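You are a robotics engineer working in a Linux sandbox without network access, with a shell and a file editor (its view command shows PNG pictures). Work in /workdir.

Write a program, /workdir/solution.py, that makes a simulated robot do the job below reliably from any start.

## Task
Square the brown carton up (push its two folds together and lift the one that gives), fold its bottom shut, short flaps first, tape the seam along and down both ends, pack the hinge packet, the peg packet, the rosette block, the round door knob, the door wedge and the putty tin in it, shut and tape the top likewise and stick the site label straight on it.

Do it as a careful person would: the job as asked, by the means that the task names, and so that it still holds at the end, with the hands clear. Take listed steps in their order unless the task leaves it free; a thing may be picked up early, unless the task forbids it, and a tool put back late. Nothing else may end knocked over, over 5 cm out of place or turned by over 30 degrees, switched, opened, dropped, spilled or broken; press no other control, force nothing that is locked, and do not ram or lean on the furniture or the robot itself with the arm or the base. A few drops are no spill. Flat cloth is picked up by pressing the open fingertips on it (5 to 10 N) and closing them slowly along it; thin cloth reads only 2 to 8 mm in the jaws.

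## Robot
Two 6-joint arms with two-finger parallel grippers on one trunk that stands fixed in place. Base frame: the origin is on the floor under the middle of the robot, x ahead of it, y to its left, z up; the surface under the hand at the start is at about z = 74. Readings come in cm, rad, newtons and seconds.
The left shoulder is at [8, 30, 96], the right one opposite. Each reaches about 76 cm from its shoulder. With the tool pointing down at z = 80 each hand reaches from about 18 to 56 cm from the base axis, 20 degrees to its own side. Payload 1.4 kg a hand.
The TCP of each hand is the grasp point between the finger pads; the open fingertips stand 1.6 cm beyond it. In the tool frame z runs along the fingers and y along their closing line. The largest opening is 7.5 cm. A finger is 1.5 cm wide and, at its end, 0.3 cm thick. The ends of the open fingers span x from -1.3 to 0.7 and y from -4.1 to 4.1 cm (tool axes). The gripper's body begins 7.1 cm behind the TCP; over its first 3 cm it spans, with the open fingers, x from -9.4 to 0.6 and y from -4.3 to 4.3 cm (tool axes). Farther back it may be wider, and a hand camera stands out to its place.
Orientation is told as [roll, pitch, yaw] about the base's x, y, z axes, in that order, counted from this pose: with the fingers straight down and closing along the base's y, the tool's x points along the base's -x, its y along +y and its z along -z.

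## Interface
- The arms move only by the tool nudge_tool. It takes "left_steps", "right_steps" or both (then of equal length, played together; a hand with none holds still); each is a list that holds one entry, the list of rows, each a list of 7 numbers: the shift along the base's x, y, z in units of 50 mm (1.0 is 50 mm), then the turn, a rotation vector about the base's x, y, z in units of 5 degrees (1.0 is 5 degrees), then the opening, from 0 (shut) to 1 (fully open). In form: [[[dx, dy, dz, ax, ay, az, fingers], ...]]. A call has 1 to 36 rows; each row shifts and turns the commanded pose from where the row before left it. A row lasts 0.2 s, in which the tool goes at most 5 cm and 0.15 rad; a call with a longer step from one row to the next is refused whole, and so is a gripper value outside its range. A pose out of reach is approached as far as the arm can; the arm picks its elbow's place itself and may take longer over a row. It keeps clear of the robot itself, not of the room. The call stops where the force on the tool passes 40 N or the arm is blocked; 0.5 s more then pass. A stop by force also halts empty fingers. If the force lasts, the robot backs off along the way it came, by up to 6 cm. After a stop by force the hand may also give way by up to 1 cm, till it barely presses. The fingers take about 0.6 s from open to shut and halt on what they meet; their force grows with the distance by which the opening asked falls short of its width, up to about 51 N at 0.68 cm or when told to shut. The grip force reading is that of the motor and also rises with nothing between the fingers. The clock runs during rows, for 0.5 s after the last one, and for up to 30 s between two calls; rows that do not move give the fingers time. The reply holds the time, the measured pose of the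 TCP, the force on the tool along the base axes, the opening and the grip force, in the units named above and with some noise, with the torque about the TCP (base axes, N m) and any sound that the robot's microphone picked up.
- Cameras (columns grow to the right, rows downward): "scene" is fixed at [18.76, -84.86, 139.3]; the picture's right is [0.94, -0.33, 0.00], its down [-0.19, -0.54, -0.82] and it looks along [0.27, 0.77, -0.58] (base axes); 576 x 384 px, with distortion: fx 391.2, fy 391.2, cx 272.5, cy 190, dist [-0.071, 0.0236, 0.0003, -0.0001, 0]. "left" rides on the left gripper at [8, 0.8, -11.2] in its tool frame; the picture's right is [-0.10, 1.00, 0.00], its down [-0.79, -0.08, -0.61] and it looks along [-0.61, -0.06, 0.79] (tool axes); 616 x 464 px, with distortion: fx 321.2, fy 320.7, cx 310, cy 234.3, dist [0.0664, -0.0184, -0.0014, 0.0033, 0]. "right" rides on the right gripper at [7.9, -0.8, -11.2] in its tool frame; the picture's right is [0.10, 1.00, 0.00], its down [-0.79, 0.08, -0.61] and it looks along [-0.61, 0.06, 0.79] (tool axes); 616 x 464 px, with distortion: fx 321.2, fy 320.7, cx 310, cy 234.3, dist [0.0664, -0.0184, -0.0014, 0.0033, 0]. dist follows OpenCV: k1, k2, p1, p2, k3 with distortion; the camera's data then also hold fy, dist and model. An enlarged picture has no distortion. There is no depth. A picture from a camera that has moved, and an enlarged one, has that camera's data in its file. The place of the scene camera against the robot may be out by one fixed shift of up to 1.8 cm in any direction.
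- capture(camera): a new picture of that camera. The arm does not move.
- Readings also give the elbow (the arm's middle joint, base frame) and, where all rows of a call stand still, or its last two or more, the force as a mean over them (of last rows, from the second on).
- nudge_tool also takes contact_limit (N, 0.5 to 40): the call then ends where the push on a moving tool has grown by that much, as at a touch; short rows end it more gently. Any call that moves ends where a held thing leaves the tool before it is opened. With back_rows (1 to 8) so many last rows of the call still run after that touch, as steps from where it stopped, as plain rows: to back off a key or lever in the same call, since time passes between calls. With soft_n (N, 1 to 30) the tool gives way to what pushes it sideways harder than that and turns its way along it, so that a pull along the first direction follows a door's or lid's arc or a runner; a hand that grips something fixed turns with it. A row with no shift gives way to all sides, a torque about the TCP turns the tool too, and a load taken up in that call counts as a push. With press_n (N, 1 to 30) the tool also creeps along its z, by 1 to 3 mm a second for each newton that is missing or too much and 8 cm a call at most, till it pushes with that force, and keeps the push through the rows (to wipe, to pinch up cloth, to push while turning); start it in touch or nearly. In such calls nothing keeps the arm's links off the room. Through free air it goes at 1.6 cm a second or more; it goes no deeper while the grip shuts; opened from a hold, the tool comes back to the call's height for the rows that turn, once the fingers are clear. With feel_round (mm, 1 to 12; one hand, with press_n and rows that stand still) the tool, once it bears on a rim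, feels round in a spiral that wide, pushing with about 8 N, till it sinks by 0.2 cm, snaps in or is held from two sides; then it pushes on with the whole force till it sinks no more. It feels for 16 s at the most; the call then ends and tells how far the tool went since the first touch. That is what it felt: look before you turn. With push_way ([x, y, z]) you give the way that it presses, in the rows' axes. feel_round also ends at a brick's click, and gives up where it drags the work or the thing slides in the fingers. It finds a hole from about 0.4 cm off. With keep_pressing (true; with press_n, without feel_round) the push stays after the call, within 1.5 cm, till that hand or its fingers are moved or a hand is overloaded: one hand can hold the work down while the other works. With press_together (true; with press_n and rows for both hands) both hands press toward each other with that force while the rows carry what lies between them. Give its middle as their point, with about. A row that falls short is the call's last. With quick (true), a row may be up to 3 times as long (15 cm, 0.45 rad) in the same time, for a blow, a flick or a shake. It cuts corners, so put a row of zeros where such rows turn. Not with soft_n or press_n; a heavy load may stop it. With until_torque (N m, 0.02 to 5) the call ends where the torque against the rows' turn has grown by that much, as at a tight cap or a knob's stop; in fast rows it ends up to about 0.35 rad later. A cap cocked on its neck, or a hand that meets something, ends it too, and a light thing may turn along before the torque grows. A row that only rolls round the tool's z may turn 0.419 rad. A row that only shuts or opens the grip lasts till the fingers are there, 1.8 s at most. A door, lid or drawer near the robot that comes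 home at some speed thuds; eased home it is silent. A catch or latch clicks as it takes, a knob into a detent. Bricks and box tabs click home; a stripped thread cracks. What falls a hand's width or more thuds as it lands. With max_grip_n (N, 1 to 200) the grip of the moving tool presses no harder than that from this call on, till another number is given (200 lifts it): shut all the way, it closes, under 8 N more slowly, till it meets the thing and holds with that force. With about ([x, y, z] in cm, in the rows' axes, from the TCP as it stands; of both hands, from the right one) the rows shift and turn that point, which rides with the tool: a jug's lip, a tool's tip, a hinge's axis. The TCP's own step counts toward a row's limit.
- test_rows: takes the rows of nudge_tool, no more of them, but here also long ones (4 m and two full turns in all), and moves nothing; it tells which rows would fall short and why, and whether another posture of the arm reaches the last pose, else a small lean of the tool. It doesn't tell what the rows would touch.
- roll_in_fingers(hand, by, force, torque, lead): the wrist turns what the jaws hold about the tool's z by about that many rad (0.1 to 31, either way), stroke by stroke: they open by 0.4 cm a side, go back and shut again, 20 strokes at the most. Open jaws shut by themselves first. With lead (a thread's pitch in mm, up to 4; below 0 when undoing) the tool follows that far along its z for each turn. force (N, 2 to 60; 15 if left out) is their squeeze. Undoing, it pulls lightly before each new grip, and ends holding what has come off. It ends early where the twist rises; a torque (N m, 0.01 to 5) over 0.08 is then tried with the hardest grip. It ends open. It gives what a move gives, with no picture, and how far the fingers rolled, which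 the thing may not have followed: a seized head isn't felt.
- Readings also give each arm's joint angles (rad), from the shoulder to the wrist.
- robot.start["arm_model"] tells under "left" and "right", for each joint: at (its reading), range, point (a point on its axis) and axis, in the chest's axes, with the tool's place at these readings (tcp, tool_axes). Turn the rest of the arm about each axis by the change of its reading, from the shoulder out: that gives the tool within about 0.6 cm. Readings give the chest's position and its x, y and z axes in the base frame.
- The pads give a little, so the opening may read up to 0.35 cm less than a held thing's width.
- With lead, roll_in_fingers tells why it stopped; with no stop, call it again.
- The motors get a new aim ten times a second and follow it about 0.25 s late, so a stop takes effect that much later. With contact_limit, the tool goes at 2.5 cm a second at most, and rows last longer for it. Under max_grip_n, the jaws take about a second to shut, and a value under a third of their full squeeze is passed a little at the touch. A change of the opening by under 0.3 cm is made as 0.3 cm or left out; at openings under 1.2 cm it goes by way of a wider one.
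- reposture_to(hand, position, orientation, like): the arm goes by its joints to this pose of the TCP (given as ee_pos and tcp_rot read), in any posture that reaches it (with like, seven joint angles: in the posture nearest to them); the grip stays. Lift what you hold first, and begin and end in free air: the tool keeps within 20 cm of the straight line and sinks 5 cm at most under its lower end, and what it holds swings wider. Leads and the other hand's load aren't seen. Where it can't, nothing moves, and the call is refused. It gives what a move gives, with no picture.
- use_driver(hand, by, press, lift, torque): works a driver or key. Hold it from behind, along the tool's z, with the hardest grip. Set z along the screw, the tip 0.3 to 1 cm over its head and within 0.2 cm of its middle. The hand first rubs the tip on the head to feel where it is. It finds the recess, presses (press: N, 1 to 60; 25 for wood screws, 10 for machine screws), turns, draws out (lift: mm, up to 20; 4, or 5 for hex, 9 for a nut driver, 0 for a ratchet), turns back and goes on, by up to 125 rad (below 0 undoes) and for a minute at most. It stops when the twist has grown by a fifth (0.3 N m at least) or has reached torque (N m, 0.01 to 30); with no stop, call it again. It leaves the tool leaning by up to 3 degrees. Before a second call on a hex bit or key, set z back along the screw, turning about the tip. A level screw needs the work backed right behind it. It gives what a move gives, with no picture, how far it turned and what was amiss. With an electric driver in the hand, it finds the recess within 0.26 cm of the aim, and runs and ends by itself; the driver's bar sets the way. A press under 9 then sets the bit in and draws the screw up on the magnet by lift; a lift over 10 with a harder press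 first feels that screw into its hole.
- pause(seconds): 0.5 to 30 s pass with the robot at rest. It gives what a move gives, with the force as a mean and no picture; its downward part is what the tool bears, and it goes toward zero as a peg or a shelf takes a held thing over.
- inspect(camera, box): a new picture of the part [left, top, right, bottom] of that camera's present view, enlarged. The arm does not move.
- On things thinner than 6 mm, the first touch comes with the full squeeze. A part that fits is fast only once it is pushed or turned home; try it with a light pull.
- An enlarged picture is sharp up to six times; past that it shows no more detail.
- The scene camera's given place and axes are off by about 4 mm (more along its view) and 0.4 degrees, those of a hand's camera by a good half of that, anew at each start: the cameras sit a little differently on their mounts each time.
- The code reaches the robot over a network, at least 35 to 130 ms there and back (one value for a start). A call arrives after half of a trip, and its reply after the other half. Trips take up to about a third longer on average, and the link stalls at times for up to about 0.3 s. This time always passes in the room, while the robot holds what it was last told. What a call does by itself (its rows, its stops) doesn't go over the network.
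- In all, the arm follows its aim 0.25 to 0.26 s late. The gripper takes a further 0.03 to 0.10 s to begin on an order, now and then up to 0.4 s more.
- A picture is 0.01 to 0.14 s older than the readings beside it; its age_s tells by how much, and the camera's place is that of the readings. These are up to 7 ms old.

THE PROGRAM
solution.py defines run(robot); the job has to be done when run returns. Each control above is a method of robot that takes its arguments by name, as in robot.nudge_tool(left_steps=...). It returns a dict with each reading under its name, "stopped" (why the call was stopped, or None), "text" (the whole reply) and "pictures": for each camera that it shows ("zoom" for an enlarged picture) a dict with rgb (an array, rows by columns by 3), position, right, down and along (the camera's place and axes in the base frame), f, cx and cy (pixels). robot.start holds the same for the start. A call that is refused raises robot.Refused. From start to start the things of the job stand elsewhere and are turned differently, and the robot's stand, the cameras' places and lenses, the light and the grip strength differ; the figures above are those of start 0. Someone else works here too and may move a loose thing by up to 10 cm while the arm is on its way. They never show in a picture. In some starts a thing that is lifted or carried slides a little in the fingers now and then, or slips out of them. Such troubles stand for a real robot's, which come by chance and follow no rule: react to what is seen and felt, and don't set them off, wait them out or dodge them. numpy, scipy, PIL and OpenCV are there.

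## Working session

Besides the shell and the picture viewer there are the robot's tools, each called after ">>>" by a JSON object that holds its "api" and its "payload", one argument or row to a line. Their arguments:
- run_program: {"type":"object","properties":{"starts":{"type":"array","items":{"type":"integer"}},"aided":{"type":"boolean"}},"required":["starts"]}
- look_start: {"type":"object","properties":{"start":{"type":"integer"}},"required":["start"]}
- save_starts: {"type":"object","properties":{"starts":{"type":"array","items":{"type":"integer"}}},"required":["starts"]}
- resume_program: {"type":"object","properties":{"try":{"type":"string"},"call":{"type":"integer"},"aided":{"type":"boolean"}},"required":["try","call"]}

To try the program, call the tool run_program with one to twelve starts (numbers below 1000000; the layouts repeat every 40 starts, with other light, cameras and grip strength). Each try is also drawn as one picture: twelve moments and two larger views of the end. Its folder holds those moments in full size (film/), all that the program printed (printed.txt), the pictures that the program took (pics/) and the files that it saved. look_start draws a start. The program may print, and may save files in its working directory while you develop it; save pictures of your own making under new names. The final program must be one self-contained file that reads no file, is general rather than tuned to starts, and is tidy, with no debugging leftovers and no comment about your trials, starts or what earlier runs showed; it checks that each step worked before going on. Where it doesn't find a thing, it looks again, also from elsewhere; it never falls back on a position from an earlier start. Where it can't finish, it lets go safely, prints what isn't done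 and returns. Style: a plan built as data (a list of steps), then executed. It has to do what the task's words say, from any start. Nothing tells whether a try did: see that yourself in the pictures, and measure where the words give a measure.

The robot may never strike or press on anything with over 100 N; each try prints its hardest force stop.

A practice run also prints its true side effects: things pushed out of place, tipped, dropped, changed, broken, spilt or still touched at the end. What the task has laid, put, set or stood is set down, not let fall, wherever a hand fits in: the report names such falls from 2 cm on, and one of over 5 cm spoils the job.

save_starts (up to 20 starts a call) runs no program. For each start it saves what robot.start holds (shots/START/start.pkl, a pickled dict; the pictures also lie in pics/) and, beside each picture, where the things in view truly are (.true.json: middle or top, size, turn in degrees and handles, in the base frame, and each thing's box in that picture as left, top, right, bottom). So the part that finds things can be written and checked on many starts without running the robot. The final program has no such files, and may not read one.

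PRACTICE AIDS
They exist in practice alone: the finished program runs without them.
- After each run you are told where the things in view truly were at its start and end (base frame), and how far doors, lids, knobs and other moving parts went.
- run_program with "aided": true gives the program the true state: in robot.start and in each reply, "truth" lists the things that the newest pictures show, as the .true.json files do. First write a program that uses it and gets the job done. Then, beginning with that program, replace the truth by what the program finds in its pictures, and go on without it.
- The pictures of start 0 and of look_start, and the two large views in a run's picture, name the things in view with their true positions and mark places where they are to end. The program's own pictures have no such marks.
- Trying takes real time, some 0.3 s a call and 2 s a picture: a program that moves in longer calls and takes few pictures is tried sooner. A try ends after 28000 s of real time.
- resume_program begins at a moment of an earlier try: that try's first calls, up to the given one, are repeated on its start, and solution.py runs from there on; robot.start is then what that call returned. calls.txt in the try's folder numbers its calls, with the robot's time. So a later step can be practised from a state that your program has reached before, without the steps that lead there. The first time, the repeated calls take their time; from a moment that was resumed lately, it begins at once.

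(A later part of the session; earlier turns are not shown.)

```bash
cd /workdir && cat src/g_tape.py dev/x2.py dev/truth.py dev/aid.py
```

```text
# ---------------------------------------------------------------- the tape gun

ROLLER, HANDLE, ROLL = vec(14.15, -5.05, 0), vec(-7, -1.7, 0.1), vec(3.4, 0.8, 0)
AHEAD, REVERSED = rpy(0, -35, 0), rpy(0, 0, 180)
GUN = np.array([(u, -1.7, 0, 1.9) for u in (-13.8, -11, -8, -5)]
               + [(*(ROLL + 2.8 * turn(Z, angle) @ X), 3.0) for angle in range(0, 360, 60)]
               + [(10, -3, 0, 2.9), (14.15, -5, 1.5, 1.4), (14.15, -5, -1.5, 1.4)])


def hold_of(gun, grip, up=0.0):
    return gun.centre + gun.axes @ HANDLE + up * Z, gun.axes @ grip


def taping_place(bot):
    """A little to the right of the work place, as far as the feeder leaves room for the gun."""
    places = [bot.known['work place'] + y * Y for y in (-5, -4, -3, -2, -1)]
    return max(places, key=lambda place: min(4.0, bot.things['feeder'].distance(place + vec(0, -17.6, 9))))


def parking_place(bot):
    """A free place where the gun lies across the right arm, so that the hand can take it either way round."""
    place = taping_place(bot)
    flat = bot.things['carton'].block()
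    fixed = [bot.things['feeder'], Thing((30, 34, 27), place + 2 * Y)]
    lying = fixed + [Thing(flat.size + vec(0, 4, 0), flat.centre, flat.yaw)]
    choices = []
    for radius in range(18, 49, 2):
        for bearing in range(-80, 40, 4):
            for across in (-110, -100, -90, -80, -70, 70, 80, 90, 100, 110):
                axes = turn(Z, bearing + across)
                gun = Thing(SIZES['gun'], vec(6, -30, 0) + turn(Z, bearing) @ X * radius - axes @ HANDLE, bearing + across)
                spheres = moved(GUN, gun.centre, axes)
                on_table = min(spheres[4:, 0].min() - bot.known['front edge'], spheres[4:, 1].min() - bot.known['right edge'])
                choices.append((min(room(spheres, lying), on_table + 1, 5.0), gun))
    best = (-np.inf, None)
    for free, gun in sorted(choices, key=lambda c: (-c[0], norm(c[1].centre - bot.things['gun'].centre))):
        if free <= best[0]:
            break
        poses = [hold_of(gun, grip, up) for grip in (AHEAD, REVERSED) for up in (0, 8)]
        hands = [PLATFORM, fixed[0], Thing((17.4, 24.4, 19.2), place)]
        if reach('right', poses) > 0.08:
            free = min(free, *(1 + room(body('right', joints('right', *pose)[0], 5)[:-3], hands) for pose in poses))
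            best = max(best, (free, gun), key=lambda choice: choice[0])
    require(best[0] > 0.5, 'there is no room to lay the tape gun by')
    note('park', best[0], best[1].centre, best[1].yaw)
    return best[1]


def take_gun(bot, grip):
    gun, arm = find_gun(bot), bot.right
    p, R = hold_of(gun, grip)
    travel(bot, right=(p - 4 * R[:, 2] + 4 * Z, R, 0.7))
    bot.known['target'] = 'gun'
    bot.go('right', (p - 3.5 * R[:, 2],), settle=1)
    bot.go('right', (p,), step=1, settle=1)
    bot.go('right', (None, None, 0), rest=4)
    require(1.5 < arm.opening < 2.9, 'the handle of the tape gun is not in the fingers')
    p, R = arm.pose()
    shift, axes = R.T @ (gun.centre - p), grip.T
    shift[1] = -(axes @ HANDLE)[1]
    bot.known['gun in hand'] = shift, axes
    arm.held, arm.load, arm.point = moved(GUN, shift, axes), (4.5, shift + axes @ X), shift + axes @ ROLLER
    del bot.things['gun']
    spy_gun(bot, 'taken')
    bot.go('right', (arm.aim[0] + 9 * Z,), step=2)
    spy_gun(bot, 'lifted')


def gun_pose(bot, point, at, axes):
    """The tool pose that brings a point of the held gun to a place, with the gun's axes as given."""
    shift, held = bot.known['gun in hand']
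    R = axes @ held.T
    return at - axes @ point - R @ shift, R


def lay_gun(bot, gun):
    arm = bot.right
    p, R = gun_pose(bot, NONE, gun.centre, gun.axes)
    travel(bot, right=(p + 9 * Z, R, 0))
    bot.go('right', (p + 3 * Z,), settle=1)
    spy_gun(bot, 'over')
    bot.go('right', (p,), step=0.6, rest=1)
    arm.held, arm.load, arm.point = np.zeros((0, 4)), (0.0, NONE), 1.2 * Z
    bot.go('right', (None, None, 0.7), rest=3)
    bot.go('right', (p - 5 * R[:, 2] + 2 * Z,))
    bot.things['gun'] = gun
    spy_gun(bot, 'laid')


def park_gun(bot):
    bot.known['home of the gun'], bot.known['parking place'] = bot.things['gun'], parking_place(bot)
    take_gun(bot, AHEAD)
    lay_gun(bot, bot.known['parking place'])


def return_gun(bot):
    home = bot.known['home of the gun']
    take_gun(bot, AHEAD)
    lay_gun(bot, home)
    gun = find_gun(bot)
    require(norm(gun.centre - home.centre) < 4 and abs(wrap(gun.yaw - home.yaw)) < 20, 'the tape gun is not back in its place')


def hold_down(bot):
    """The left hand presses on both long flaps, near the left end of the seam."""
    box = bot.things['carton']
    R = end_on(box.axes[:, 1], 40)
    p = tip(box.centre + 8.5 * box.axes[:, 1] + (WALL + CARD) * Z, R)
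    travel(bot, left=(p + 4 * Z, R, 0.65))
    bot.go('left', (p + Z,), (p,), (None, None, None, -16 * Z), step=1)


def tape_seam(bot):
    """One strip: up the right end wall, along the whole seam and over the far edge, where it is cut."""
    take_gun(bot, REVERSED)
    box = bot.things['carton']
    top, along = box.centre + (WALL + CARD) * Z, box.axes[:, 1]

    def stage(y, z, lean, push=NONE):
        u, v = along * sin(lean) - Z * cos(lean), -along * cos(lean) - Z * sin(lean)
        return *gun_pose(bot, ROLLER, top + y * along + z * Z, np.column_stack([u, v, np.cross(u, v)])), 0, push

    travel(bot, right=stage(-16, 2, 8)[:3])
    bot.go('right', stage(-15, -5.5, 8), step=1.5, settle=1)
    spy_gun(bot, 'near')
    bot.heard = ''
    bot.go('right', stage(-13.4, -5.5, 8), stage(-13.4, -5.5, 8, 5.5 * along), step=0.5, rest=2)
    spy_gun(bot, 'touch')
    bot.go('right', stage(-13.4, -0.5, 8, 5.5 * along), stage(-13.4, 1, 8, 2 * along), stage(-12.2, 1.6, 5, along),
           stage(-11.5, 1.3, 0, -2 * Z), stage(-11, 1.2, 0, -8 * Z), stage(-1, 1.2, 0, along - 8 * Z), step=0.8)
    spy_gun(bot, 'top')
    require('rip' in bot.heard, 'no tape has come off the roll')
    p, R = bot.left.aim
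    bot.go('left', (None, None, None, NONE), (p + 3 * Z,), step=1)
    bot.go('left', (p + 5 * Z + 10 * along,), *swing('left', (p + 5 * Z + 10 * along, R), posture('left', ASIDE), 3), step=4.5)
    bot.go('right', stage(11.5, 1.2, -10, along - 7 * Z), stage(12.5, 1.2, -12), step=1)
    spy_gun(bot, 'end')
    bot.heard = ''
    for y, z, lean in ((16, 0.5, -15), (16, -3, -15), (16, -4.5, -10), (16.3, -4.3, -3), (16.6, -3.8, 4), (17, -3, 11)):
        bot.go('right', stage(y, z, lean), step=1)
        spy_gun(bot, 'cut')
        if 'snap' in bot.heard:
            break
    require('snap' in bot.heard, 'the tape is not cut')
    bot.go('right', stage(17, 5, -5), stage(-12, 7, 0), step=4)
    lay_gun(bot, bot.known['parking place'])
    find_carton(bot, 'long flaps')


ASIDE = (-50, -15, 115, 65, 90, -20)
def run(robot): dev_play(robot, [(calibrate,), (take_stock,), (park_gun,), (square_up,), (stand_up,), (true_up,), (fold_short_flaps, 163, 3), (fold_long_flaps,), (tape_seam,), (turn_round,), (hold_down,), (tape_seam,), (lay_over,), (stand_up,), (fold_short_flaps, 155, 30), (fold_long_flaps,), (tape_seam,), (turn_round,), (hold_down,), (tape_seam,), (return_gun,)])


# ================================================================ DEV: truth stand-ins
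EDGES = dict(zip(range(20), [25,36,35,23,23.5,24,28.5,18,31,35,25,29,21,24,23.5,24,29,21,21,23]))
def true_carton(T, like):
    """Carton from the truth, labelled like the expected one."""
    T = {tuple(n.split()[2:]): t for n, t in T.items() if n.startswith('brown carton') and 'inside' not in n}
    sk = [t['now'] if 'back' not in n else 180 - t['now'] for n, t in T.items() if n[-1:] == ('wall',)]
    skew = (np.mean(sk) if sk else like.skew + 90) - 90
    names = ('left', 'right', 'front', 'back')
    ang = lambda end: [T[(w, end, 'flap')]['now'] if (w, end, 'flap') in T else np.nan for w in names]
    c = Carton((0, 0), 0, 0, skew, np.nan_to_num(ang('bottom')), np.nan_to_num(ang('top')))
    own = c.own_panels().mean(1)
    keys = [('left', 'wall'), ('right', 'wall'), (), ('back', 'wall')] + [(w, e, 'flap') for e in ('bottom', 'top') for w in names]
    use = [i for i, k in enumerate(keys) if k in T]
    if len(use) < 3: return None
    A, B = own[use], np.array([T[keys[i]]['centre'] for i in use])
    C = Rotation.align_vectors(B - B.mean(0), A - A.mean(0))[0].as_matrix(); m = B.mean(0) - C @ A.mean(0)
    best = None
    for F, order in ((np.eye(3), [0, 1, 2, 3]), (np.diag([-1., -1, 1]), [1, 0, 3, 2]), (np.diag([-1., 1, -1]), [0, 1, 3, 2]), (np.diag([1., -1, -1]), [1, 0, 2, 3])):
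        fit = np.trace(like.axes.T @ C @ F)
        if best is None or fit > best[0]: best = (fit, F, order)
    _, F, order = best; C = C @ F; flip = F[2, 2] < 0
    up, lo = [np.array(ang(e))[order] for e in (('top', 'bottom') if flip else ('bottom', 'top'))]
    out = Carton(m, heading(C[:, 1]) - 90, like.pitch, -skew if flip else skew, np.where(np.isnan(up), like.upper, up), np.where(np.isnan(lo), like.lower, lo))
    out.yaw = wrap(out.yaw)
    return out, m[2] - out.centre[2], np.degrees(norm(rotvec(out.axes.T @ C)))
def tell(c, dz=0, tilt=0):
    return f'xy={c.place[:2].round(1)} yaw={c.yaw:.0f} skew={c.skew:.0f} up={c.upper.round().astype(int)} lo={c.lower.round().astype(int)}' + (f' DZ={dz:.1f} TILT={tilt:.0f}' if abs(dz) > .3 or tilt > 2.5 else '')
def spy(bot, tag, hands=()):
    if DRY: return
    r = true_carton(bot.robot.truth, bot.things['carton']) if bot.robot.truth else None
    note(f'   <{tag}> t={bot.robot.t:.0f}', tell(*r) if r else '', 'op', bot.left.opening, bot.right.opening)
    if hands: show(bot, tag, hands)
def find_carton(bot, *free, hands=HANDS):
    views = watch_carton(bot, hands)
    if not DRY:
        for v in views: v.expect, v.free_names = vars(bot.things['carton']).copy(), free
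        c, dz, tilt = true_carton(bot.robot.truth, bot.things['carton'])
        note('   seen', tell(c, dz, tilt)); require(tilt < 12, 'carton tipped')
        bot.things['carton'] = c
    return bot.things['carton']
ALIAS = {'gun': 'blue tape gun', 'feeder': 'label feeder'}
def true_thing(bot, name):
    t = bot.robot.truth[ALIAS.get(name, name)]
    p = vec(*t['centre'])
    if name == 'feeder':
        yaw = t['yaw'] + 90
        return Thing(SIZES[name], p - 1.6 * turn(Z, yaw) @ X, yaw)
    return Thing(SIZES[name], p, t['yaw'], t['foot_top_z'][0])
def take_stock(bot):
    T = bot.robot.truth; c = T['brown carton']
    bot.things['carton'] = Carton(vec(*c['centre']) + 8.5 * turn(Z, c['yaw']) @ X, c['yaw'] + 90, -90, -88)
    for n in SIZES:
        if ALIAS.get(n, n) in T: bot.things[n] = true_thing(bot, n)
        else: note('no truth for', n)
    import json
    k = min(range(20), key=lambda k: sum(norm(vec(*t['centre']) - vec(*T[t['name']]['centre'])) for t in json.load(open(f'/workdir/shots/{k}/pics/000_scene.true.json'))['things'] if t['name'] in T and t['name'] in (*ITEMS, 'site label', 'brown carton')))
    bot.known['front edge'], bot.known['right edge'] = EDGES[k], -58
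    bot.known['work place'] = vec(max(39, min(45, EDGES[k] + 9)), 0, TABLE)
    note('layout', k, bot.known['work place'])
def watch_gun(bot):
    gun = bot.things['gun']
    off = gun.centre - vec(6, -30, 0)
    options = [eyeing(gun.centre, heading(off) + d, slope, 36) for slope in (60, 70, 50, 80) for d in (0, 25, -25)]
    pose = max(options, key=lambda pose: min(2, clearance(bot, 'right', pose, 7.5, blocks_of(bot))) + min(0.1, joints('right', *pose)[1]))
    travel(bot, right=(*pose, 1))
    return [bot.look('right'), close_up(bot, gun.centre, 16)]
def find_gun(bot):
    views = watch_gun(bot)
    if not DRY:
        for v in views: v.expect = vars(bot.things['gun']).copy()
        bot.things['gun'] = true_thing(bot, 'gun')
    return bot.things['gun']
def spy_gun(bot, tag):
    if DRY or 'blue tape gun' not in bot.robot.truth: return
    g = bot.robot.truth['blue tape gun']; c = vec(*g['centre']); fresh = '' if 'blue tape gun' in bot.robot.fresh else 'STALE'
    if 'gun' in bot.things: return note(f'   <{tag}>', fresh, 'off', (c - bot.things['gun'].centre).round(1), 'yaw', wrap(g['yaw'] - bot.things['gun'].yaw), 'tilt', g['tilt'])
    p, R = bot.right.pose(); shift, axes = bot.known['gun in hand']; G = R @ axes; o = p + R @ shift
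    d = vec(*g['handles'][0]) - c; r = np.cross(unit(G @ vec(-9.3, -1.74, 0)), unit(d)); true = c + spin(r) @ G @ ROLLER
    box = bot.things['carton']; top = box.centre + (WALL + CARD) * Z; t = true_carton(bot.robot.truth, box)
    note(f'   <{tag}> t={bot.robot.t:.0f}', fresh, 'centre err', (G.T @ (c - o)).round(1), 'rot', np.degrees(G.T @ r).round(), *(('roller', (box.axes.T @ (true - top)).round(1), 'P', bot.right.felt().round(), tell(*t)) if G[2, 0] < -.7 else ()))


# ================================================================ DEV ONLY
import builtins, copy, glob, pickle, time, traceback
np.set_printoptions(precision=2, suppress=True, linewidth=170, legacy='1.25')
DRY = globals().get('DRY', False)
LOG = open('log.txt', 'w')
import sys, types
SOL = sys.modules['sol'] = types.ModuleType('sol')
for _c in (Thing, Carton): _c.__module__ = 'sol'; setattr(SOL, _c.__name__, _c)
def note(*a):
    builtins.print(*[round(float(v), 2) if isinstance(v, (float, np.floating)) else v for v in a], file=LOG, flush=True)
class Proxy:
    def __init__(s, robot):
        s.robot, s.start, s.Refused = robot, robot.start, robot.Refused
        s.truth, s.fresh, s.calls, s.last, s.t, s.reply = {}, {}, 0, 0, robot.start['t'], robot.start
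        s.take(robot.start)
    def take(s, r):
        if r.get('truth'):
            s.fresh = {t['name']: t for t in r['truth']}; s.truth.update(s.fresh)
        if 'left_ee_pos' in r:
            s.t, s.last, s.reply = r['t'], s.calls, r
            odd = [l for l in r['text'].split('\n') if l and not l.startswith(('t:', 'left_', 'right_', 'chest', 'stops so far', 'left joints allow', 'right joints allow'))]
            if odd: note('   !! t=%.0f' % s.t, ' | '.join(odd)[:240], '||', r['stopped'] or '')
        return r
    def __getattr__(s, name):
        def call(**k):
            s.calls += 1
            return s.take(getattr(s.robot, name)(**k))
        return call
VIEWS = []
class DevBot(Bot):
    def look(b, camera, box=None):
        v = Bot.look(b, camera, box)
        v.truth, v.t, v.tag, v.sum = b.robot.fresh, b.robot.t, b.known.get('tag'), int(v.rgb.sum())
        VIEWS.append(v)
        return v
    def solve(b, hand, p, R, opening):
        if DRY: DRY(b, hand, p, R, opening)
        return Bot.solve(b, hand, p, R, opening) if not DRY else joints(hand, p, R)[0]
def show(b, tag='', hands=HANDS):
    for h in hands:
        a = b.arm[h]; p, R = a.pose(); r = b.robot.reply
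        note(f"[{tag}] t={b.robot.t:.0f} {h[0]} p={p.round(1)} dp={(p - a.aim[0]).round(1)} dR={np.degrees(rotvec(R @ a.aim[1].T)).round(0)} P={a.felt().round(1)} op={a.opening} gf={r[h + '_gripper_force']}")
def light(v):
    w = copy.copy(v); w.rgb = w.free = None; w.shape = v.rgb.shape if v.rgb is not None else v.shape
    return w.__dict__
def dev_play(robot, plan):
    P = Proxy(robot); b = DevBot(P); first = 0; snaps = {}
    if P.t > .2:
        found = [(abs(t - P.t) + sum(norm(v['at'][h] - b.arm[h].read_at[0]) for h in HANDS), -i, t, f)
                 for i, f in enumerate(sorted(glob.glob('/workdir/runs/*/index.pkl'))) for t, v in pickle.load(open(f, 'rb')).items()]
        gap, _, t, f = min(found); S = pickle.load(open(f.replace('index', 'state'), 'rb'))[t]
        note('resumed', f, t, gap, S['name'])
        for h in HANDS: b.arm[h].__dict__.update(S['arms'][h])
        b.mount, b.known, first, P.calls, P.truth = S['mount'], S['known'], S['k'] + 1, S['call'], {**S['truth'], **P.truth}
        b.things = S['things']
        w = View.__new__(View); w.__dict__.update(b.known['whole scene']); w.rgb = np.zeros(w.shape, np.uint8); b.known['whole scene'] = w
        first = globals().get('FIRST', first)
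    try:
        for k, (step, *args) in list(enumerate(plan))[first:]:
            b.known['tag'] = step.__name__; t0 = time.process_time()
            step(b, *args)
            note(f'== {k} {step.__name__} t={P.t:.1f} call={P.last} cpu={time.process_time() - t0:.0f}')
            if DRY: DRY(b, None, step.__name__); continue
            known = {n: light(v) if n == 'whole scene' else v for n, v in b.known.items() if n != 'survey'}
            snaps[P.t] = copy.deepcopy(dict(at={h: b.arm[h].read_at[0] for h in HANDS}, arms={h: b.arm[h].__dict__ for h in HANDS}, mount=b.mount, known=known, things=b.things, k=k, name=step.__name__, call=P.last, truth=P.truth))
    except Exception as e:
        note('FAILED in', k, step.__name__, 't=%.0f' % P.t, repr(e), '' if isinstance(e, Trouble) else traceback.format_exc()[-600:], '|', ' < '.join(f'{f.name}:{f.lineno}' for f in traceback.extract_tb(e.__traceback__)[:0:-1]))
        if DRY: builtins.print('FAILED in', step.__name__, traceback.format_exc()[-700:] if not isinstance(e, Trouble) else e)
        else: show(b, 'fail'); b.look('scene')
    if not DRY:
        pickle.dump(snaps, open('state.pkl', 'wb')); pickle.dump({t: dict(at=v['at']) for t, v in snaps.items()}, open('index.pkl', 'wb'))
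        pickle.dump(dict(views=[light(v) for v in VIEWS], truth=P.truth, offset={h: b.arm[h].offset for h in HANDS}), open('views.pkl', 'wb'))
```

```bash
cd /workdir && cat src/b_calib.py dev/off.py dev/dry.py dev/l.sh dev/b.sh dev/ed.py; cat dev/sq2.py dev/s1.py | head -130
```

```text
# ---------------------------------------------------------------- pictures

FINGER_OUTLINE = np.array([(0, 464), (40, 340), (200, 170), (245, 170), (250, 335), (375, 335), (375, 160),
                           (425, 160), (616, 330), (616, 464)])


class View:
    """A picture with the place and axes of its camera."""

    def __init__(self, camera, picture, arms):
        self.camera, self.rgb = camera, np.ascontiguousarray(picture['rgb'])
        self.lens = np.array([[picture['f'], 0, picture['cx']], [0, picture.get('fy', picture['f']), picture['cy']],
                              [0, 0, 1.0]])
        self.distortion = np.array(picture.get('dist', np.zeros(5)), float)
        axes = np.column_stack([picture[k] for k in ('right', 'down', 'along')])
        self.given = (np.array(picture['position'], float), Rotation.from_matrix(axes).as_matrix())
        self.eye, self.axes = self.given
        self.read = joints(camera, *arms[camera].read_at)[0] if camera in HANDS else None
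        self.arms = {h: (arm.angles(), arm.opening) for h, arm in arms.items()}
        self.free = np.full(self.rgb.shape[:2], 255, np.uint8)
        if camera in HANDS:
            cv2.fillPoly(self.free, [FINGER_OUTLINE], 0)

    def correct(self, offset, mount):
        """Sets the camera right; returns how it shifts and turns with each joint's offset and with its mount."""
        eye, axes = self.given
        by_joints = np.zeros((6, 6))
        if self.camera in HANDS:
            p0, R0 = chain(self.camera, self.read)[:2]
            p, R, points, ways = chain(self.camera, self.read + offset)
            eye, axes = p + R @ R0.T @ (eye - p0), R @ R0.T @ axes
            by_joints = np.vstack([np.cross(ways, eye - points).T, ways.T])
        base = axes if self.camera in HANDS else np.eye(3)
        self.eye, self.axes = eye + base @ mount[:3], spin(base @ mount[3:]) @ axes
        return np.hstack([by_joints, np.kron(np.eye(2), base)])

    def project(self, points):
        d = (np.asarray(points, float) - self.eye) @ self.axes
        depth = np.where(d[..., 2] > 0.5, d[..., 2], np.nan)
        x, y = d[..., 0] / depth, d[..., 1] / depth
        k1, k2, p1, p2, _ = self.distortion
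        r = np.where(x * x + y * y < 2.0, x * x + y * y, np.nan)
        gain = 1 + r * (k1 + r * k2)
        x, y = x * gain + 2 * p1 * x * y + p2 * (r + 2 * x * x), y * gain + p1 * (r + 2 * y * y) + 2 * p2 * x * y
        return np.stack([self.lens[0, 0] * x + self.lens[0, 2], self.lens[1, 1] * y + self.lens[1, 2]], -1)

    def sample(self, image, points):
        """The image's values at a two-dimensional array of points; 0 outside the picture."""
        pixels = np.nan_to_num(self.project(points), nan=-9).astype(np.float32)
        return cv2.remap(image, pixels[..., 0], pixels[..., 1], cv2.INTER_LINEAR)


def sheet(xs, ys, z):
    """A level grid of points; rows run along x."""
    return np.stack(np.broadcast_arrays(xs[:, None], ys[None, :], float(z)), -1)


# ---------------------------------------------------------------- calibration

OFFSET_SPREAD = np.radians([1.5, 1.0, 1.0, 3.0, 2.0, 2.0])


def features(view, cell=0.1):
    """Distinct spots of a picture, described as they look from straight above."""
    grid = sheet(np.arange(20, 90, cell), np.arange(-65, 70, cell), TABLE + 1.5)
    image = view.sample(cv2.cvtColor(view.rgb, cv2.COLOR_RGB2GRAY), grid)
    valid = cv2.erode((view.sample(view.free, grid) > 250).astype(np.uint8), np.ones((9, 9), np.uint8))
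    left, top, width, height = cv2.boundingRect(valid)
    part = np.s_[top:top + height, left:left + width]
    spots, looks = cv2.SIFT_create(1500, contrastThreshold=0.015).detectAndCompute(image[part], valid[part])
    if len(spots) < 2:
        return None
    places = grid[top, left] + np.array([s.pt for s in spots]) @ np.array([Y, X]) * cell
    rays = (places - view.eye) @ view.axes
    return dict(places=places, looks=looks, rays=rays[:, :2] / rays[:, 2:], angles=np.array([s.angle for s in spots]))


def matches(a, b):
    """Index pairs of the spots that two pictures share."""
    cost = (a['looks'] ** 2).sum(1)[:, None] + (b['looks'] ** 2).sum(1) - 2 * a['looks'] @ b['looks'].T
    cost[np.abs(wrap(a['angles'][:, None] - b['angles'])) > 25] = 1e6
    cost[cdist(a['places'], b['places']) > 9] = 1e6
    two = np.argpartition(cost, 1, axis=1)[:, :2]
    i, j = np.arange(len(two)), two[:, 0]
    good = (cost[i, j] < 0.6 * cost[i, two[:, 1]]) & (cost[i, j] < 260 ** 2) & (cost.argmin(0)[j] == i)
    pairs = np.column_stack([i, j])[good]
    if len(pairs) >= 8:
        _, fits = cv2.findHomography(a['places'][pairs[:, 0], :2], b['places'][pairs[:, 1], :2], cv2.RANSAC, 1.2)
        if fits is not None and fits.sum() >= 8:
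            return pairs[fits.ravel() > 0]
    return pairs[:0]


def tracks(views):
    """For each sighting of a spot that several pictures share: picture, spot, ray and first guess of its place."""
    found = [(k, f) for k, f in enumerate(map(features, views)) if f]
    starts = np.cumsum([0] + [len(f['rays']) for _, f in found])
    links = np.vstack([matches(found[a][1], found[b][1]) + starts[[a, b]] for a in range(len(found)) for b in range(a)])
    spot = connected_components(coo_matrix((np.ones(len(links)), links.T), (starts[-1],) * 2), directed=False)[1]
    picture = np.repeat([k for k, _ in found], np.diff(starts))
    count = np.bincount(spot)
    once = np.bincount(np.unique(spot * len(views) + picture) // len(views)) == count
    use = ((count > 1) & once)[spot]
    rays, places = (np.vstack([f[key] for _, f in found])[use] for key in ('rays', 'places'))
    return picture[use], np.unique(spot[use], return_inverse=True)[1], rays, places


def summed(index, values):
    total = np.zeros((index.max() + 1, *values.shape[1:]))
    np.add.at(total, index, values)
    return total


def adjust(views):
    """The joints' offsets and the cameras' mounts with which all pictures agree best (bundle adjustment).

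    Each hand picture also gets a little play of its own, for the backlash of the joints.
    """
    picture, spot, rays, places = tracks(views)
    cameras = (*HANDS, 'scene')
    slots = np.array([12 * cameras.index(view.camera) for view in views])
    spread = np.r_[np.tile(np.r_[OFFSET_SPREAD, [0.15] * 3, [0.003] * 3], 2), [0.01] * 6, [1.2] * 3, [0.012] * 3,
                   np.tile([0.05] * 3 + [0.0025] * 3, len(views))]
    points = summed(spot, places) / np.bincount(spot)[:, None]
    x = np.zeros(len(spread))
    play = x[36:].reshape(-1, 6)
    for round_ in range(30):
        moves = np.zeros((len(views), 6, len(x)))
        for k, (view, slot) in enumerate(zip(views, slots)):
            moves[k, :, slot:slot + 12] = view.correct(x[slot:slot + 6], x[slot + 6:slot + 12] + play[k])
            moves[k, :, 36 + 6 * k:42 + 6 * k] = moves[k, :, slot + 6:slot + 12] * (view.camera in HANDS)
        eyes, axes = np.array([v.eye for v in views])[picture], np.array([v.axes for v in views])[picture]
        scale = np.where(slots[picture] < 24, 320.0, 600.0)[:, None]
        away = points[spot] - eyes
        seen = np.einsum('kij,ki->kj', axes, away)
        miss = (seen[:, :2] / seen[:, 2:] - rays) * scale
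        weight = 1 / (1 + (norm(miss) / max(0.8, 20 * 0.7 ** round_)) ** 2)
        by_point = axes.transpose(0, 2, 1)[:, :2] - (seen[:, :2] / seen[:, 2:])[:, :, None] * axes[:, None, :, 2]
        by_point *= (scale / seen[:, 2:])[:, :, None]
        by_x = np.concatenate([-by_point, np.cross(by_point, away[:, None])], 2) @ moves[picture]
        weighted = (by_point * weight[:, None, None]).transpose(0, 2, 1)
        firm, pull, mixed = (summed(spot, weighted @ m) for m in (by_point, miss[:, :, None], by_x))
        firm[:, 2, 2] += max(1e-4, 0.3 * 0.5 ** round_)
        give = np.linalg.inv(firm + 1e-5 * np.eye(3))
        root = np.repeat(np.sqrt(weight), 2)
        flat, shared = by_x.reshape(-1, len(x)) * root[:, None], mixed.reshape(-1, len(x)).T
        normal = flat.T @ flat - shared @ (give @ mixed).reshape(-1, len(x)) + np.diag(spread ** -2)
        slope = flat.T @ (miss.ravel() * root) - shared @ (give @ pull).ravel() + x * spread ** -2
        change = -np.linalg.solve(normal, slope)
        points -= (give @ (pull + (mixed @ change)[..., None]))[..., 0]
        x += change
    agreeing = np.bincount(slots[picture][norm(miss) < 1.5] // 12, minlength=3)
    return dict(zip(cameras, x[:36].reshape(3, 2, 6))), dict(zip(cameras, agreeing))


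SURVEY = [(25, 30, 65, 70, 105, 35), (25, -10, 100, 70, 85, 75), (-25, 15, 115, 65, 45, 95), (10, 10, 125, 10, 55, 75),
          (25, 35, 85, 70, 125, -65), (-20, 25, 60, 75, 85, -90), (20, 20, 75, 75, 75, -70),
          (25, -15, 120, 55, 80, -95), (-20, -5, 125, 40, 90, -45)]
REST = (-25, -15, 115, 65, 90, -20)


def posture(hand, degrees):
    return chain(hand, np.radians(degrees))[:2]


def to_posture(bot, degrees, opening=1.0):
    bot.both(lambda h: [(*pose, opening) for pose in swing(h, bot.arm[h].aim, posture(h, degrees), 3)],
             step=4.5, turn_step=0.14, rest=1)


def close_up(bot, centre, reach):
    """The scene camera's enlarged picture of what lies within reach of a point."""
    whole = bot.known['whole scene']
    size = np.array(whole.rgb.shape[1::-1])
    half = np.minimum(whole.lens[0, 0] * reach / norm(centre - whole.eye) * size / size[1], size / 2)
    middle = np.clip(np.nan_to_num(whole.project(centre)), half, size - half)
    return bot.look('scene', [*(middle - half), *(middle + half)])


def calibrate(bot):
    """Looks over the table from many postures and finds from the pictures what the readings are off by."""
    views = []
    to_posture(bot, REST)
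    bot.known['whole scene'] = bot.look('scene')
    views += [close_up(bot, vec(50, y, TABLE), 19) for y in (36, 5, -30)]
    for degrees in SURVEY:
        to_posture(bot, degrees)
        views += [bot.look(h) for h in HANDS]
    found, agreeing = adjust(views)
    require(min(agreeing[h] for h in HANDS) > 150, 'the pictures of the table do not fit together')
    for camera, (offset, mount) in found.items():
        bot.mount[camera] = mount
        if camera in HANDS:
            bot.arm[camera].offset = offset
            bot.arm[camera].aim = bot.arm[camera].pose()
    bot.known['whole scene'].correct(None, bot.mount['scene'])
    bot.known['survey'] = views + [bot.known['whole scene']]
    to_posture(bot, REST)
"""offline: from off import *  -> all of src + views(run)"""
import sys,glob,pickle,os,json,time,numpy as np
np.set_printoptions(precision=2,suppress=True,linewidth=170,legacy='1.25')
exec(''.join(open(f).read() for f in sorted(glob.glob('/workdir/src/*.py'))))
def note(*a): print(*a)
import types
SOL = sys.modules['sol'] = types.ModuleType('sol')
for _c in (Thing, Carton): _c.__module__ = 'sol'; setattr(SOL, _c.__name__, _c)
def views(run,pick=lambda v:True):
    d=f'/workdir/runs/{run}'; D=pickle.load(open(d+'/views.pkl','rb'))
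    if not os.path.exists(d+'/sums.pkl'): pickle.dump({int(cv2.imread(f).sum()):f for f in glob.glob(d+'/pics/*.png')},open(d+'/sums.pkl','wb'))
    S=pickle.load(open(d+'/sums.pkl','rb')); out=[]
    for w in D['views']:
        v=View.__new__(View); v.__dict__.update(w)
        if not pick(v) or v.sum not in S: continue
        v.file=S[v.sum]; v.rgb=cv2.imread(v.file)[...,::-1].copy(); v.free=np.full(v.rgb.shape[:2],255,np.uint8)
        if v.camera in HANDS: cv2.fillPoly(v.free,[FINGER_OUTLINE],0)
        out.append(v)
    return out,D
def mont(ims,cols,width,f='/workdir/tmp/m.png'):
    ims=[cv2.resize(i if i.ndim==3 else cv2.cvtColor(i,cv2.COLOR_GRAY2RGB),(width,int(width*ims[0].shape[0]/ims[0].shape[1])),interpolation=cv2.INTER_AREA) for i in ims]; ims+=[ims[0]*0]*(-len(ims)%cols)
    cv2.imwrite(f,np.vstack([np.hstack(ims[i:i+cols]) for i in range(0,len(ims),cols)])[...,::-1])
def recal(run):
    """survey views of a run, calibrated afresh (cached)"""
    V,D=views(run); f=f'/workdir/runs/{run}/cal.pkl'; V=V[:22]
    if not os.path.exists(f):
        for v in V: v.eye,v.axes=v.given
        found,_=adjust(V[1:]); V[0].correct(None,found['scene'][1]); pickle.dump((found,[(v.eye,v.axes) for v in V]),open(f,'wb'))
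    found,P=pickle.load(open(f,'rb'))
    for v,p in zip(V,P): v.eye,v.axes=p; v.arms={h:(q+found[h][0],o) for h,(q,o) in v.arms.items()}
    return V,D
def poly(im,v,P,col=(0,255,0),k=1,closed=True):
    P=np.array(P); Q=np.vstack([np.linspace(a,b,12) for a,b in zip(P,np.roll(P,-1,0))][:None if closed else -1]); px=v.project(Q)*k+(k-1)/2
    for a,b in zip(px,px[1:]):
        if np.isfinite(a+b).all() and abs(a).max()<1e4: cv2.line(im,tuple((a*16).astype(int)),tuple((b*16).astype(int)),col,1,cv2.LINE_AA,4)
def drawblock(im,v,t,col=(0,255,0),k=1):
    C=lambda z:[t.centre+t.axes@(t.size/2*vec(a,b,z)) for a,b in((1,1),(1,-1),(-1,-1),(-1,1))]
    poly(im,v,C(1),col,k); poly(im,v,C(-1),col,k)
    for a,b in zip(C(1),C(-1)): poly(im,v,[a,b],col,k,False)
"""dry run: python3 dev/dry.py exp.py layouts... -> reach margins and gaps per step"""
import sys,glob,pickle,json,os,numpy as np
os.makedirs('/workdir/tmp/dry',exist_ok=True); exp=os.path.abspath(sys.argv[1]); os.chdir('/workdir/tmp/dry')
W=[]
def DRY(b,hand,p,R=None,opening=None):
    if hand is None:
        if W:
            m=min(W,key=lambda w:w[0]); g=min(W,key=lambda w:w[1]); c=min(W,key=lambda w:w[2][0]); out=[]
            if m[0]<.04: out.append(f'margin {m[0]:.2f} {m[3][0]} {m[4].round()} q={np.degrees(m[5]).round()} L{m[6]}')
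            if g[1]<0.5: out.append(f'arms {g[1]:.1f} L{g[6]}')
            if c[2][0]<0.7: out.append(f'{c[2][1]} {c[2][0]:.1f} {c[3][0]} {c[4].round()} L{c[6]}')
            if out: print(f'  {K} {p}:',' | '.join(out))
        W.clear(); return
    q,mg=joints(hand,p,R); B=body(hand,q,7.5*opening); AT[hand]=B; o='left' if hand=='right' else 'right'
    H=np.vstack([B,moved(b.arm[hand].held,p,R)]); f=sys._getframe()
    while f.f_code.co_name in('DRY','solve','move','go','both'): f=f.f_back
    cl=[(room(B[:-3],[PLATFORM]),'platform')]+[(room(H,[t.block()]),n) for n,t in b.things.items() if n!='carton' and not (n==b.known.get('target'))]
    W.append((mg,gap(B,AT[o]) if o in AT else 9,min(cl),hand,p,q,f'{f.f_code.co_name}:{f.f_lineno-f.f_code.co_firstlineno}'+(f'<{f.f_back.f_code.co_name}' if f.f_code.co_name=='travel' else '')))
AT={}
exec(''.join(open(f).read() for f in sorted(glob.glob('/workdir/src/*.py'))+['/workdir/dev/aid.py','/workdir/dev/truth.py',exp]))
class Fake:
    Refused=Exception
    def __init__(s,k):
        s.start=pickle.load(open(f'/workdir/shots/{k}/start.pkl','rb')); s.r={k:v for k,v in s.start.items() if k!='pictures'}; s.r.update(text='',stopped=None); T={}
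        for c in('scene','left','right'):
            for t in json.load(open(f'/workdir/shots/{k}/pics/000_{c}.true.json'))['things']: T[t['name']]=t
        for d in sorted(glob.glob(f'/workdir/runs/*_start{k}/views.pkl'))[:1]:
            for v in pickle.load(open(d,'rb'))['views'][:22]: T.update({n:t for n,t in v['truth'].items() if n not in T})
        if 'label feeder' not in T:
            l=T['site label']; T['label feeder']=dict(l,name='label feeder',centre=vec(*l['centre'])+2.6*turn(Z,l['yaw']+90)@X)
        if 'blue tape gun' not in T: T['blue tape gun']=dict(name='blue tape gun',centre=[T['brown carton']['centre'][0]+3,T['brown carton']['centre'][1]-39,76.9],yaw=0,foot_top_z=[74])
        s.start['truth']=list(T.values()); s.pose={h:read_pose(s.r,h) for h in HANDS}
    def nudge_tool(s,**k):
        for h in HANDS:
            for row in k.get(h+'_steps',[[]])[0]:
                p,R=s.pose[h]; s.pose[h]=(p+5*vec(*row[:3]),spin(np.radians(5*vec(*row[3:6])))@R); s.r[h+'_opening']=max(row[6]*7.5,.27)
            s.r[h+'_ee_pos']=s.pose[h][0]; s.r[h+'_tcp_rot']=Rotation.from_matrix(s.pose[h][1]@DOWN).as_euler('xyz')
        s.r['t']+=.5+.2*max(len(k.get(h+'_steps',[[]])[0]) for h in HANDS); return dict(s.r)
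    def pause(s,seconds): s.r['t']+=seconds; return dict(s.r)
def calibrate(b): to_posture(b,REST)
def require(c,m):
    if not c and any(w in m for w in ('free way','no room','reach')): print('  ',K,'REQ',m,sys._getframe(1).f_lineno,sys._getframe(3).f_code.co_name,sys._getframe(3).f_lineno)
def close_up(*a): pass
DevBot.look=lambda *a,**k:None
Arm.pose=lambda s:getattr(s,'aim',None) or chain(s.hand,s.angles())[:2]
Bot.settle=lambda *a:None
for K in (map(int,sys.argv[2:]) if sys.argv[2:] else range(20)):
    AT.clear(); W.clear(); f=Fake(K); run(f)
print('t',round(f.r['t']))
#!/bin/bash
# dev/l.sh [run number] [from pattern] : logs of the last run
cd /workdir/runs; n=${1:-$(ls | tail -1 | cut -c1-3)}; for d in ${n}_*; do echo "#### $d"; if [ -n "$2" ]; then sed -n "/$2/,\$p" $d/log.txt; else cat $d/log.txt; fi | grep -v '^   !! t=[0-9]* heard: rip || *$' | cut -c1-${W:-230}; done
#!/bin/bash
cd /workdir; cat src/*.py dev/aid.py dev/truth.py "$@" > solution.py; python3 -m py_compile solution.py
def sub(f,*pairs):
    f='/workdir/'+f; s=open(f).read()
    for a,b in zip(pairs[::2],pairs[1::2]):
        assert s.count(a)==1,(f,a,s.count(a)); s=s.replace(a,b)
    open(f,'w').write(s)
def redo(f,name,text):
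    """replace a top-level def"""
    import re
    f='/workdir/'+f; s=open(f).read(); m=re.search(r'^(def|class) '+name+r'\b.*?(?=^\S|\Z)',s,re.S|re.M); assert m,name
    tail=s[m.end():]; open(f,'w').write(s[:m.start()]+text.strip('\n')+('\n\n\n' if tail else '\n')+tail)
def square(b):
    c,e,n,yaw=flat_frame(b)
    RL=rpy(-25,0,yaw); RR=rpy(-5,-20,yaw)
    low=lambda: tipof(b,'right')
    pl=c-12.7*e; pr=c+30.0*e-n*0.5
    b.move(left=[(tip(pl+6*Z,RL),RL,0)],right=[(tip(pr+12*Z,RR),RR,0),(tip(pr+6*Z,RR),)])
    b.move(left=[(tip(pl+1.5*Z,RL),)],right=[(tip(pr+1.5*Z,RR),)],step=1.5)
    b.move(left=[(tip(pl-.3*Z,RL),)],right=[(tip(pr-.1*Z,RR),)],step=.4,rest=1)
    zr=low()[2]-TABLE
    pr=pr+Z*(zr+.3)
    b.move(right=[(tip(pr,RR),),(tip(pr-2.5*e,RR),),(None,None,None,-4*e)],step=0.5)
    pr=pr+e*((low()-pr)@e)
    b.move(right=[(tip(pr,RR),None,None,-9*e),(tip(pr+1.8*Z,RR),)],step=0.5)
    b.move(right=[(None,None,None,-e*28)],left=[(None,None,None,e*22)])
    th=180-b.truth['brown carton back wall']['now']; print('th',round(th,1))
    assert th>4 or DRY
    B=pr-17*e
    def arc(a,R=RR,s=2.5):
        return against(B+17*(e*np.cos(np.radians(a))+Z*np.sin(np.radians(a)))+.7*Z-.5*e,-e,R,s)
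    b.move(right=[(arc(12,s=.7),None,None,-14*e),(arc(25,s=1.2),None,None,-7*e),(arc(40,s=2),None,None,-4*e),(arc(60),None,None,-2.5*e),(arc(75),),(arc(88),)],left=[(None,None,None,12*e),(None,None,None,6*e),(None,None,None,3*e)],step=1.5); carton_state(b,'88')
    b.move(right=[(arc(a),None,None,0*e) for a in (70,50,35,22)]+[(arc(22)+2*e,)],step=2); carton_state(b,'22')
    RF=rpy(30,-18,yaw)
    def fork(a,up=0.0,w=5.0):
        E=B+17*(e*np.cos(np.radians(a))+Z*np.sin(np.radians(a)))+(.7+up)*Z-.5*e
        return E-Z*w/2-e*w/2/np.tan(np.radians(max(a,60)))+RF[:,1]*w/2-RF[:,2]*1.6
    b.move(right=[(arc(22)+2*e+5*Z,),(fork(22,4)+3.2*e,RF,5/7.5),(fork(22,0)+3.2*e,)],step=2)
    b.move(right=[(fork(a,0),None,None,-2.5*e-Z*(a>50)*2) for a in (22,40,60,75,90)],step=1.5); carton_state(b,'90')
    B=B+8*e
    b.move(left=[(tip(pl+1.2*Z,RL),None,None,2*e),(tip(pl+8*e+1.2*Z,RL),)],right=[(None,),(fork(90),)],step=1.5); carton_state(b,'shift')
    b.move(right=[(fork(97),None,None,-1.5*e-6*Z)],step=1); b.show('press',['right']); carton_state(b,'press')
    b.move(left=[(tip(pl+2*Z+4*e,RL),None,None,0*e),(tip(pl+10*Z-3*e,RL),),(vec(33,30,100),rpy())]); carton_state(b,'lfree')
    assert DRY or b.truth['brown carton back wall']['now']<100
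    b.move(right=[(fork(a),None,None,-1*e-6*Z) for a in (110,122,135,139)],step=1.5,rest=1); b.show('135',['right']); carton_state(b,'135')
    b.move(right=[(fork(a),None,None,-6*Z) for a in (125,110,98,90)],step=1.0); carton_state(b,'90'); b.show('90',['right'])
    b.memo.update(B=B,e=e,n=n,yaw=yaw)
def square(b):
    c,e,n,yaw=flat_frame(b)
    RL=rpy(-25,0,yaw); RR=rpy(-5,-20,yaw)
    low=lambda: tipof(b,'right')
    pl=c-12.7*e; pr=c+30.0*e-n*0.5
    b.move(left=[(tip(pl+6*Z,RL),RL,0)],right=[(tip(pr+12*Z,RR),RR,0),(tip(pr+6*Z,RR),)])
    b.move(left=[(tip(pl+1.5*Z,RL),)],right=[(tip(pr+1.5*Z,RR),)],step=1.5)
    b.move(left=[(tip(pl-.3*Z,RL),)],right=[(tip(pr-.1*Z,RR),)],step=.4,rest=1)
    zr=low()[2]-TABLE
    pr=pr+Z*(zr+.3)
    b.move(right=[(tip(pr,RR),),(tip(pr-2.5*e,RR),),(None,None,None,-4*e)],step=0.5)
    pr=pr+e*((low()-pr)@e)
    b.move(right=[(tip(pr,RR),None,None,-9*e),(tip(pr+1.8*Z,RR),)],step=0.5)
    b.move(right=[(None,None,None,-e*28)],left=[(None,None,None,e*22)])
    th=180-b.truth['brown carton back wall']['now']; print('th',round(th,1))
    assert th>4 or DRY
    B=pr-17*e
    def arc(a,R=RR,s=2.5):
        return against(B+17*(e*np.cos(np.radians(a))+Z*np.sin(np.radians(a)))+.7*Z-.5*e,-e,R,s)
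    b.move(right=[(arc(12,s=.7),None,None,-14*e),(arc(25,s=1.2),None,None,-7*e),(arc(40,s=2),None,None,-4*e),(arc(60),None,None,-2.5*e),(arc(75),),(arc(88),)],left=[(None,None,None,12*e),(None,None,None,6*e),(None,None,None,3*e)],step=1.5); carton_state(b,'88')
    b.move(right=[(arc(a),None,None,0*e) for a in (70,50,35,22)]+[(arc(22)+2*e,)],step=2); carton_state(b,'22')
    RF=rpy(30,-18,yaw)
    def fork(a,up=0.0,w=5.0):
        E=B+17*(e*np.cos(np.radians(a))+Z*np.sin(np.radians(a)))+(.7+up)*Z-.5*e
        return E-Z*w/2-e*w/2/np.tan(np.radians(max(a,60)))+RF[:,1]*w/2-RF[:,2]*1.6
    b.move(right=[(arc(22)+2*e+5*Z,),(fork(22,4)+3.2*e,RF,5/7.5),(fork(22,0)+3.2*e,)],step=2)
    b.move(right=[(fork(a,0),None,None,-2.5*e-Z*(a>50)*2) for a in (22,40,60,75,90)],step=1.5); carton_state(b,'90')
    B=B+8*e
    b.move(left=[(tip(pl+1.2*Z,RL),None,None,2*e),(tip(pl+8*e+1.2*Z,RL),)],right=[(None,),(fork(90),)],step=1.5); carton_state(b,'shift')
    b.move(right=[(fork(97),None,None,-1.5*e-6*Z)],step=1); b.show('press',['right']); carton_state(b,'press')
    b.move(left=[(tip(pl+2*Z+4*e,RL),None,None,0*e),(tip(pl+10*Z-3*e,RL),),(vec(33,30,100),rpy())]); carton_state(b,'lfree')
    assert DRY or b.truth['brown carton back wall']['now']<100
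    b.move(right=[(fork(a),None,None,-1*e-6*Z) for a in (110,122,135,139)],step=1.5,rest=1); b.show('135',['right']); carton_state(b,'135')
    b.move(right=[(fork(a,.3),None,None,0*e) for a in (125,110,95,80)],step=1.0); carton_state(b,'80')
    b.move(right=[(fork(72,1),),(fork(72,6)+3*e,),(vec(30,-30,100),rpy(),0)],step=2)
    true_box(b,say='rel')


def stand_up(b,to,gam=50,bend=20):
    m,a,s=true_box(b) if not DRY else (vec(44,-5,82.6),Y,Z)
    yaw=np.degrees(np.arctan2(a[1],a[0]))-90
    def tool(rot,yaw):
        F=turn(Z,yaw)@turn(Y,rot)
        return frame(F@vec(np.cos(np.radians(gam)),-np.sin(np.radians(gam)),0),F@Z)
    n=np.cross(a,Z)
    p0=m+s*8.6+4*a-10.9*n; R=tool(bend,yaw)
    b.move(left=[(p0-R[:,2]*7+Z*3,R,0.7),(p0-R[:,2]*5,),(p0,)],step=2.5); b.show('at',['left'])
    b.move(left=[(p0+Z*2.5,None,.45),(p0+Z*4,None,.2),(p0+Z*5.5+n,None,0)],rest=2,step=1); b.show('grip',['left']); true_box(b,say='grip')
    p1=to+vec(8.6,4,0)
    def at(rot,lift=0):
        f=(rot-bend)/(90-bend); r=np.radians(rot)
        p=p0+n+(p1-p0-n)*f; p[2]=TABLE+24.5*np.sin(r)+15.5*np.cos(r)+lift
        return p,tool(rot,yaw*(1-f))
    b.move(left=[at(30),at(45),at(60),at(75),at(86,1)],step=2); b.show('86',['left']); true_box(b,say='86')
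    b.move(left=[at(90,-.5)],step=1); true_box(b,say='down')
    p,R=b.aim['left']
    b.move(left=[(p,R,.8)],rest=3); true_box(b,say='open')
    b.move(left=[(p+vec(-.7,2,5),turn(Y,-20)@R),(p+vec(-10,16,7),turn(Y,-25)@R)],step=1.5); true_box(b,say='rel')


def twist(b,to,yaw):
    m,a,s=true_box(b,say='before')
    sg={'left':1,'right':-1}
    ya=np.degrees(np.arctan2(a[1],a[0]))-90; ys=np.degrees(np.arctan2(s[1],s[0]))
    def at(h,ya,ys,up=0,m=m):
        return m*vec(1,1,0)+turn(Z,ya)@Y*12*sg[h]+Z*(98.3+up),rpy(0,-33,ys)
    def both(f,**o): b.move(**{h:f(h) for h in HANDS},**o)
    both(lambda h:[(at(h,ya,ys,6.5)[0]+Y*sg[h]*8,at(h,ya,ys)[1],1),at(h,ya,ys,6),at(h,ya,ys)],step=2.5); b.show('at'); true_box(b,say='at')
    both(lambda h:[(None,None,0)],rest=2); b.show('grip'); true_box(b,say='grip')
    both(lambda h:[at(h,-15,30,0,to)]); b.show('135'); true_box(b,say='135')
    both(lambda h:[at(h,yaw,yaw,0,to)]); b.show('90'); true_box(b,say='90')
    b.memo['box']=(to+87.6*Z,turn(Z,yaw)@Y,turn(Z,yaw)@X)
    both(lambda h:[(None,None,.6)],rest=2); true_box(b,say='open')
    both(lambda h:[at(h,yaw,yaw,6,to)]); true_box(b,say='up')


def end_on(out,beta):
    z=-Z*np.cos(np.radians(beta))-out*np.sin(np.radians(beta))
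    return frame(z,np.cross(out,Z))


def short_flaps(b):
    m,a,s=true_box(b,say='start')
    assert abs(a@s)<.17 or DRY
    def at(h,psi,r=6.0):
        out=a if h=='left' else -a
        R=end_on(out,np.interp(psi,[0,90,130],[50,45,35]))
        p=m+out*12.2+Z*4.9+r*(Z*np.cos(np.radians(psi))-out*np.sin(np.radians(psi)))
        return tip(p,R),R
    def both(f,**o): b.move(**{h:f(h) for h in HANDS},**o)
    sg={'left':1,'right':-1}
    both(lambda h:[(at(h,0)[0]+a*sg[h]*5+4*Z,at(h,0)[1],1),(at(h,0)[0]+a*sg[h]*2,)]); b.show('pre'); true_box(b,say='pre')
    def force(h,psi):
        return -(a*sg[h]*np.cos(np.radians(psi))+Z*np.sin(np.radians(psi)))*5.5*min(1,psi/45)
    both(lambda h:[(*at(h,psi),None,force(h,psi)) for psi in range(10,151,20)],step=1.5,rest=1); true_box(b,say='over')
```

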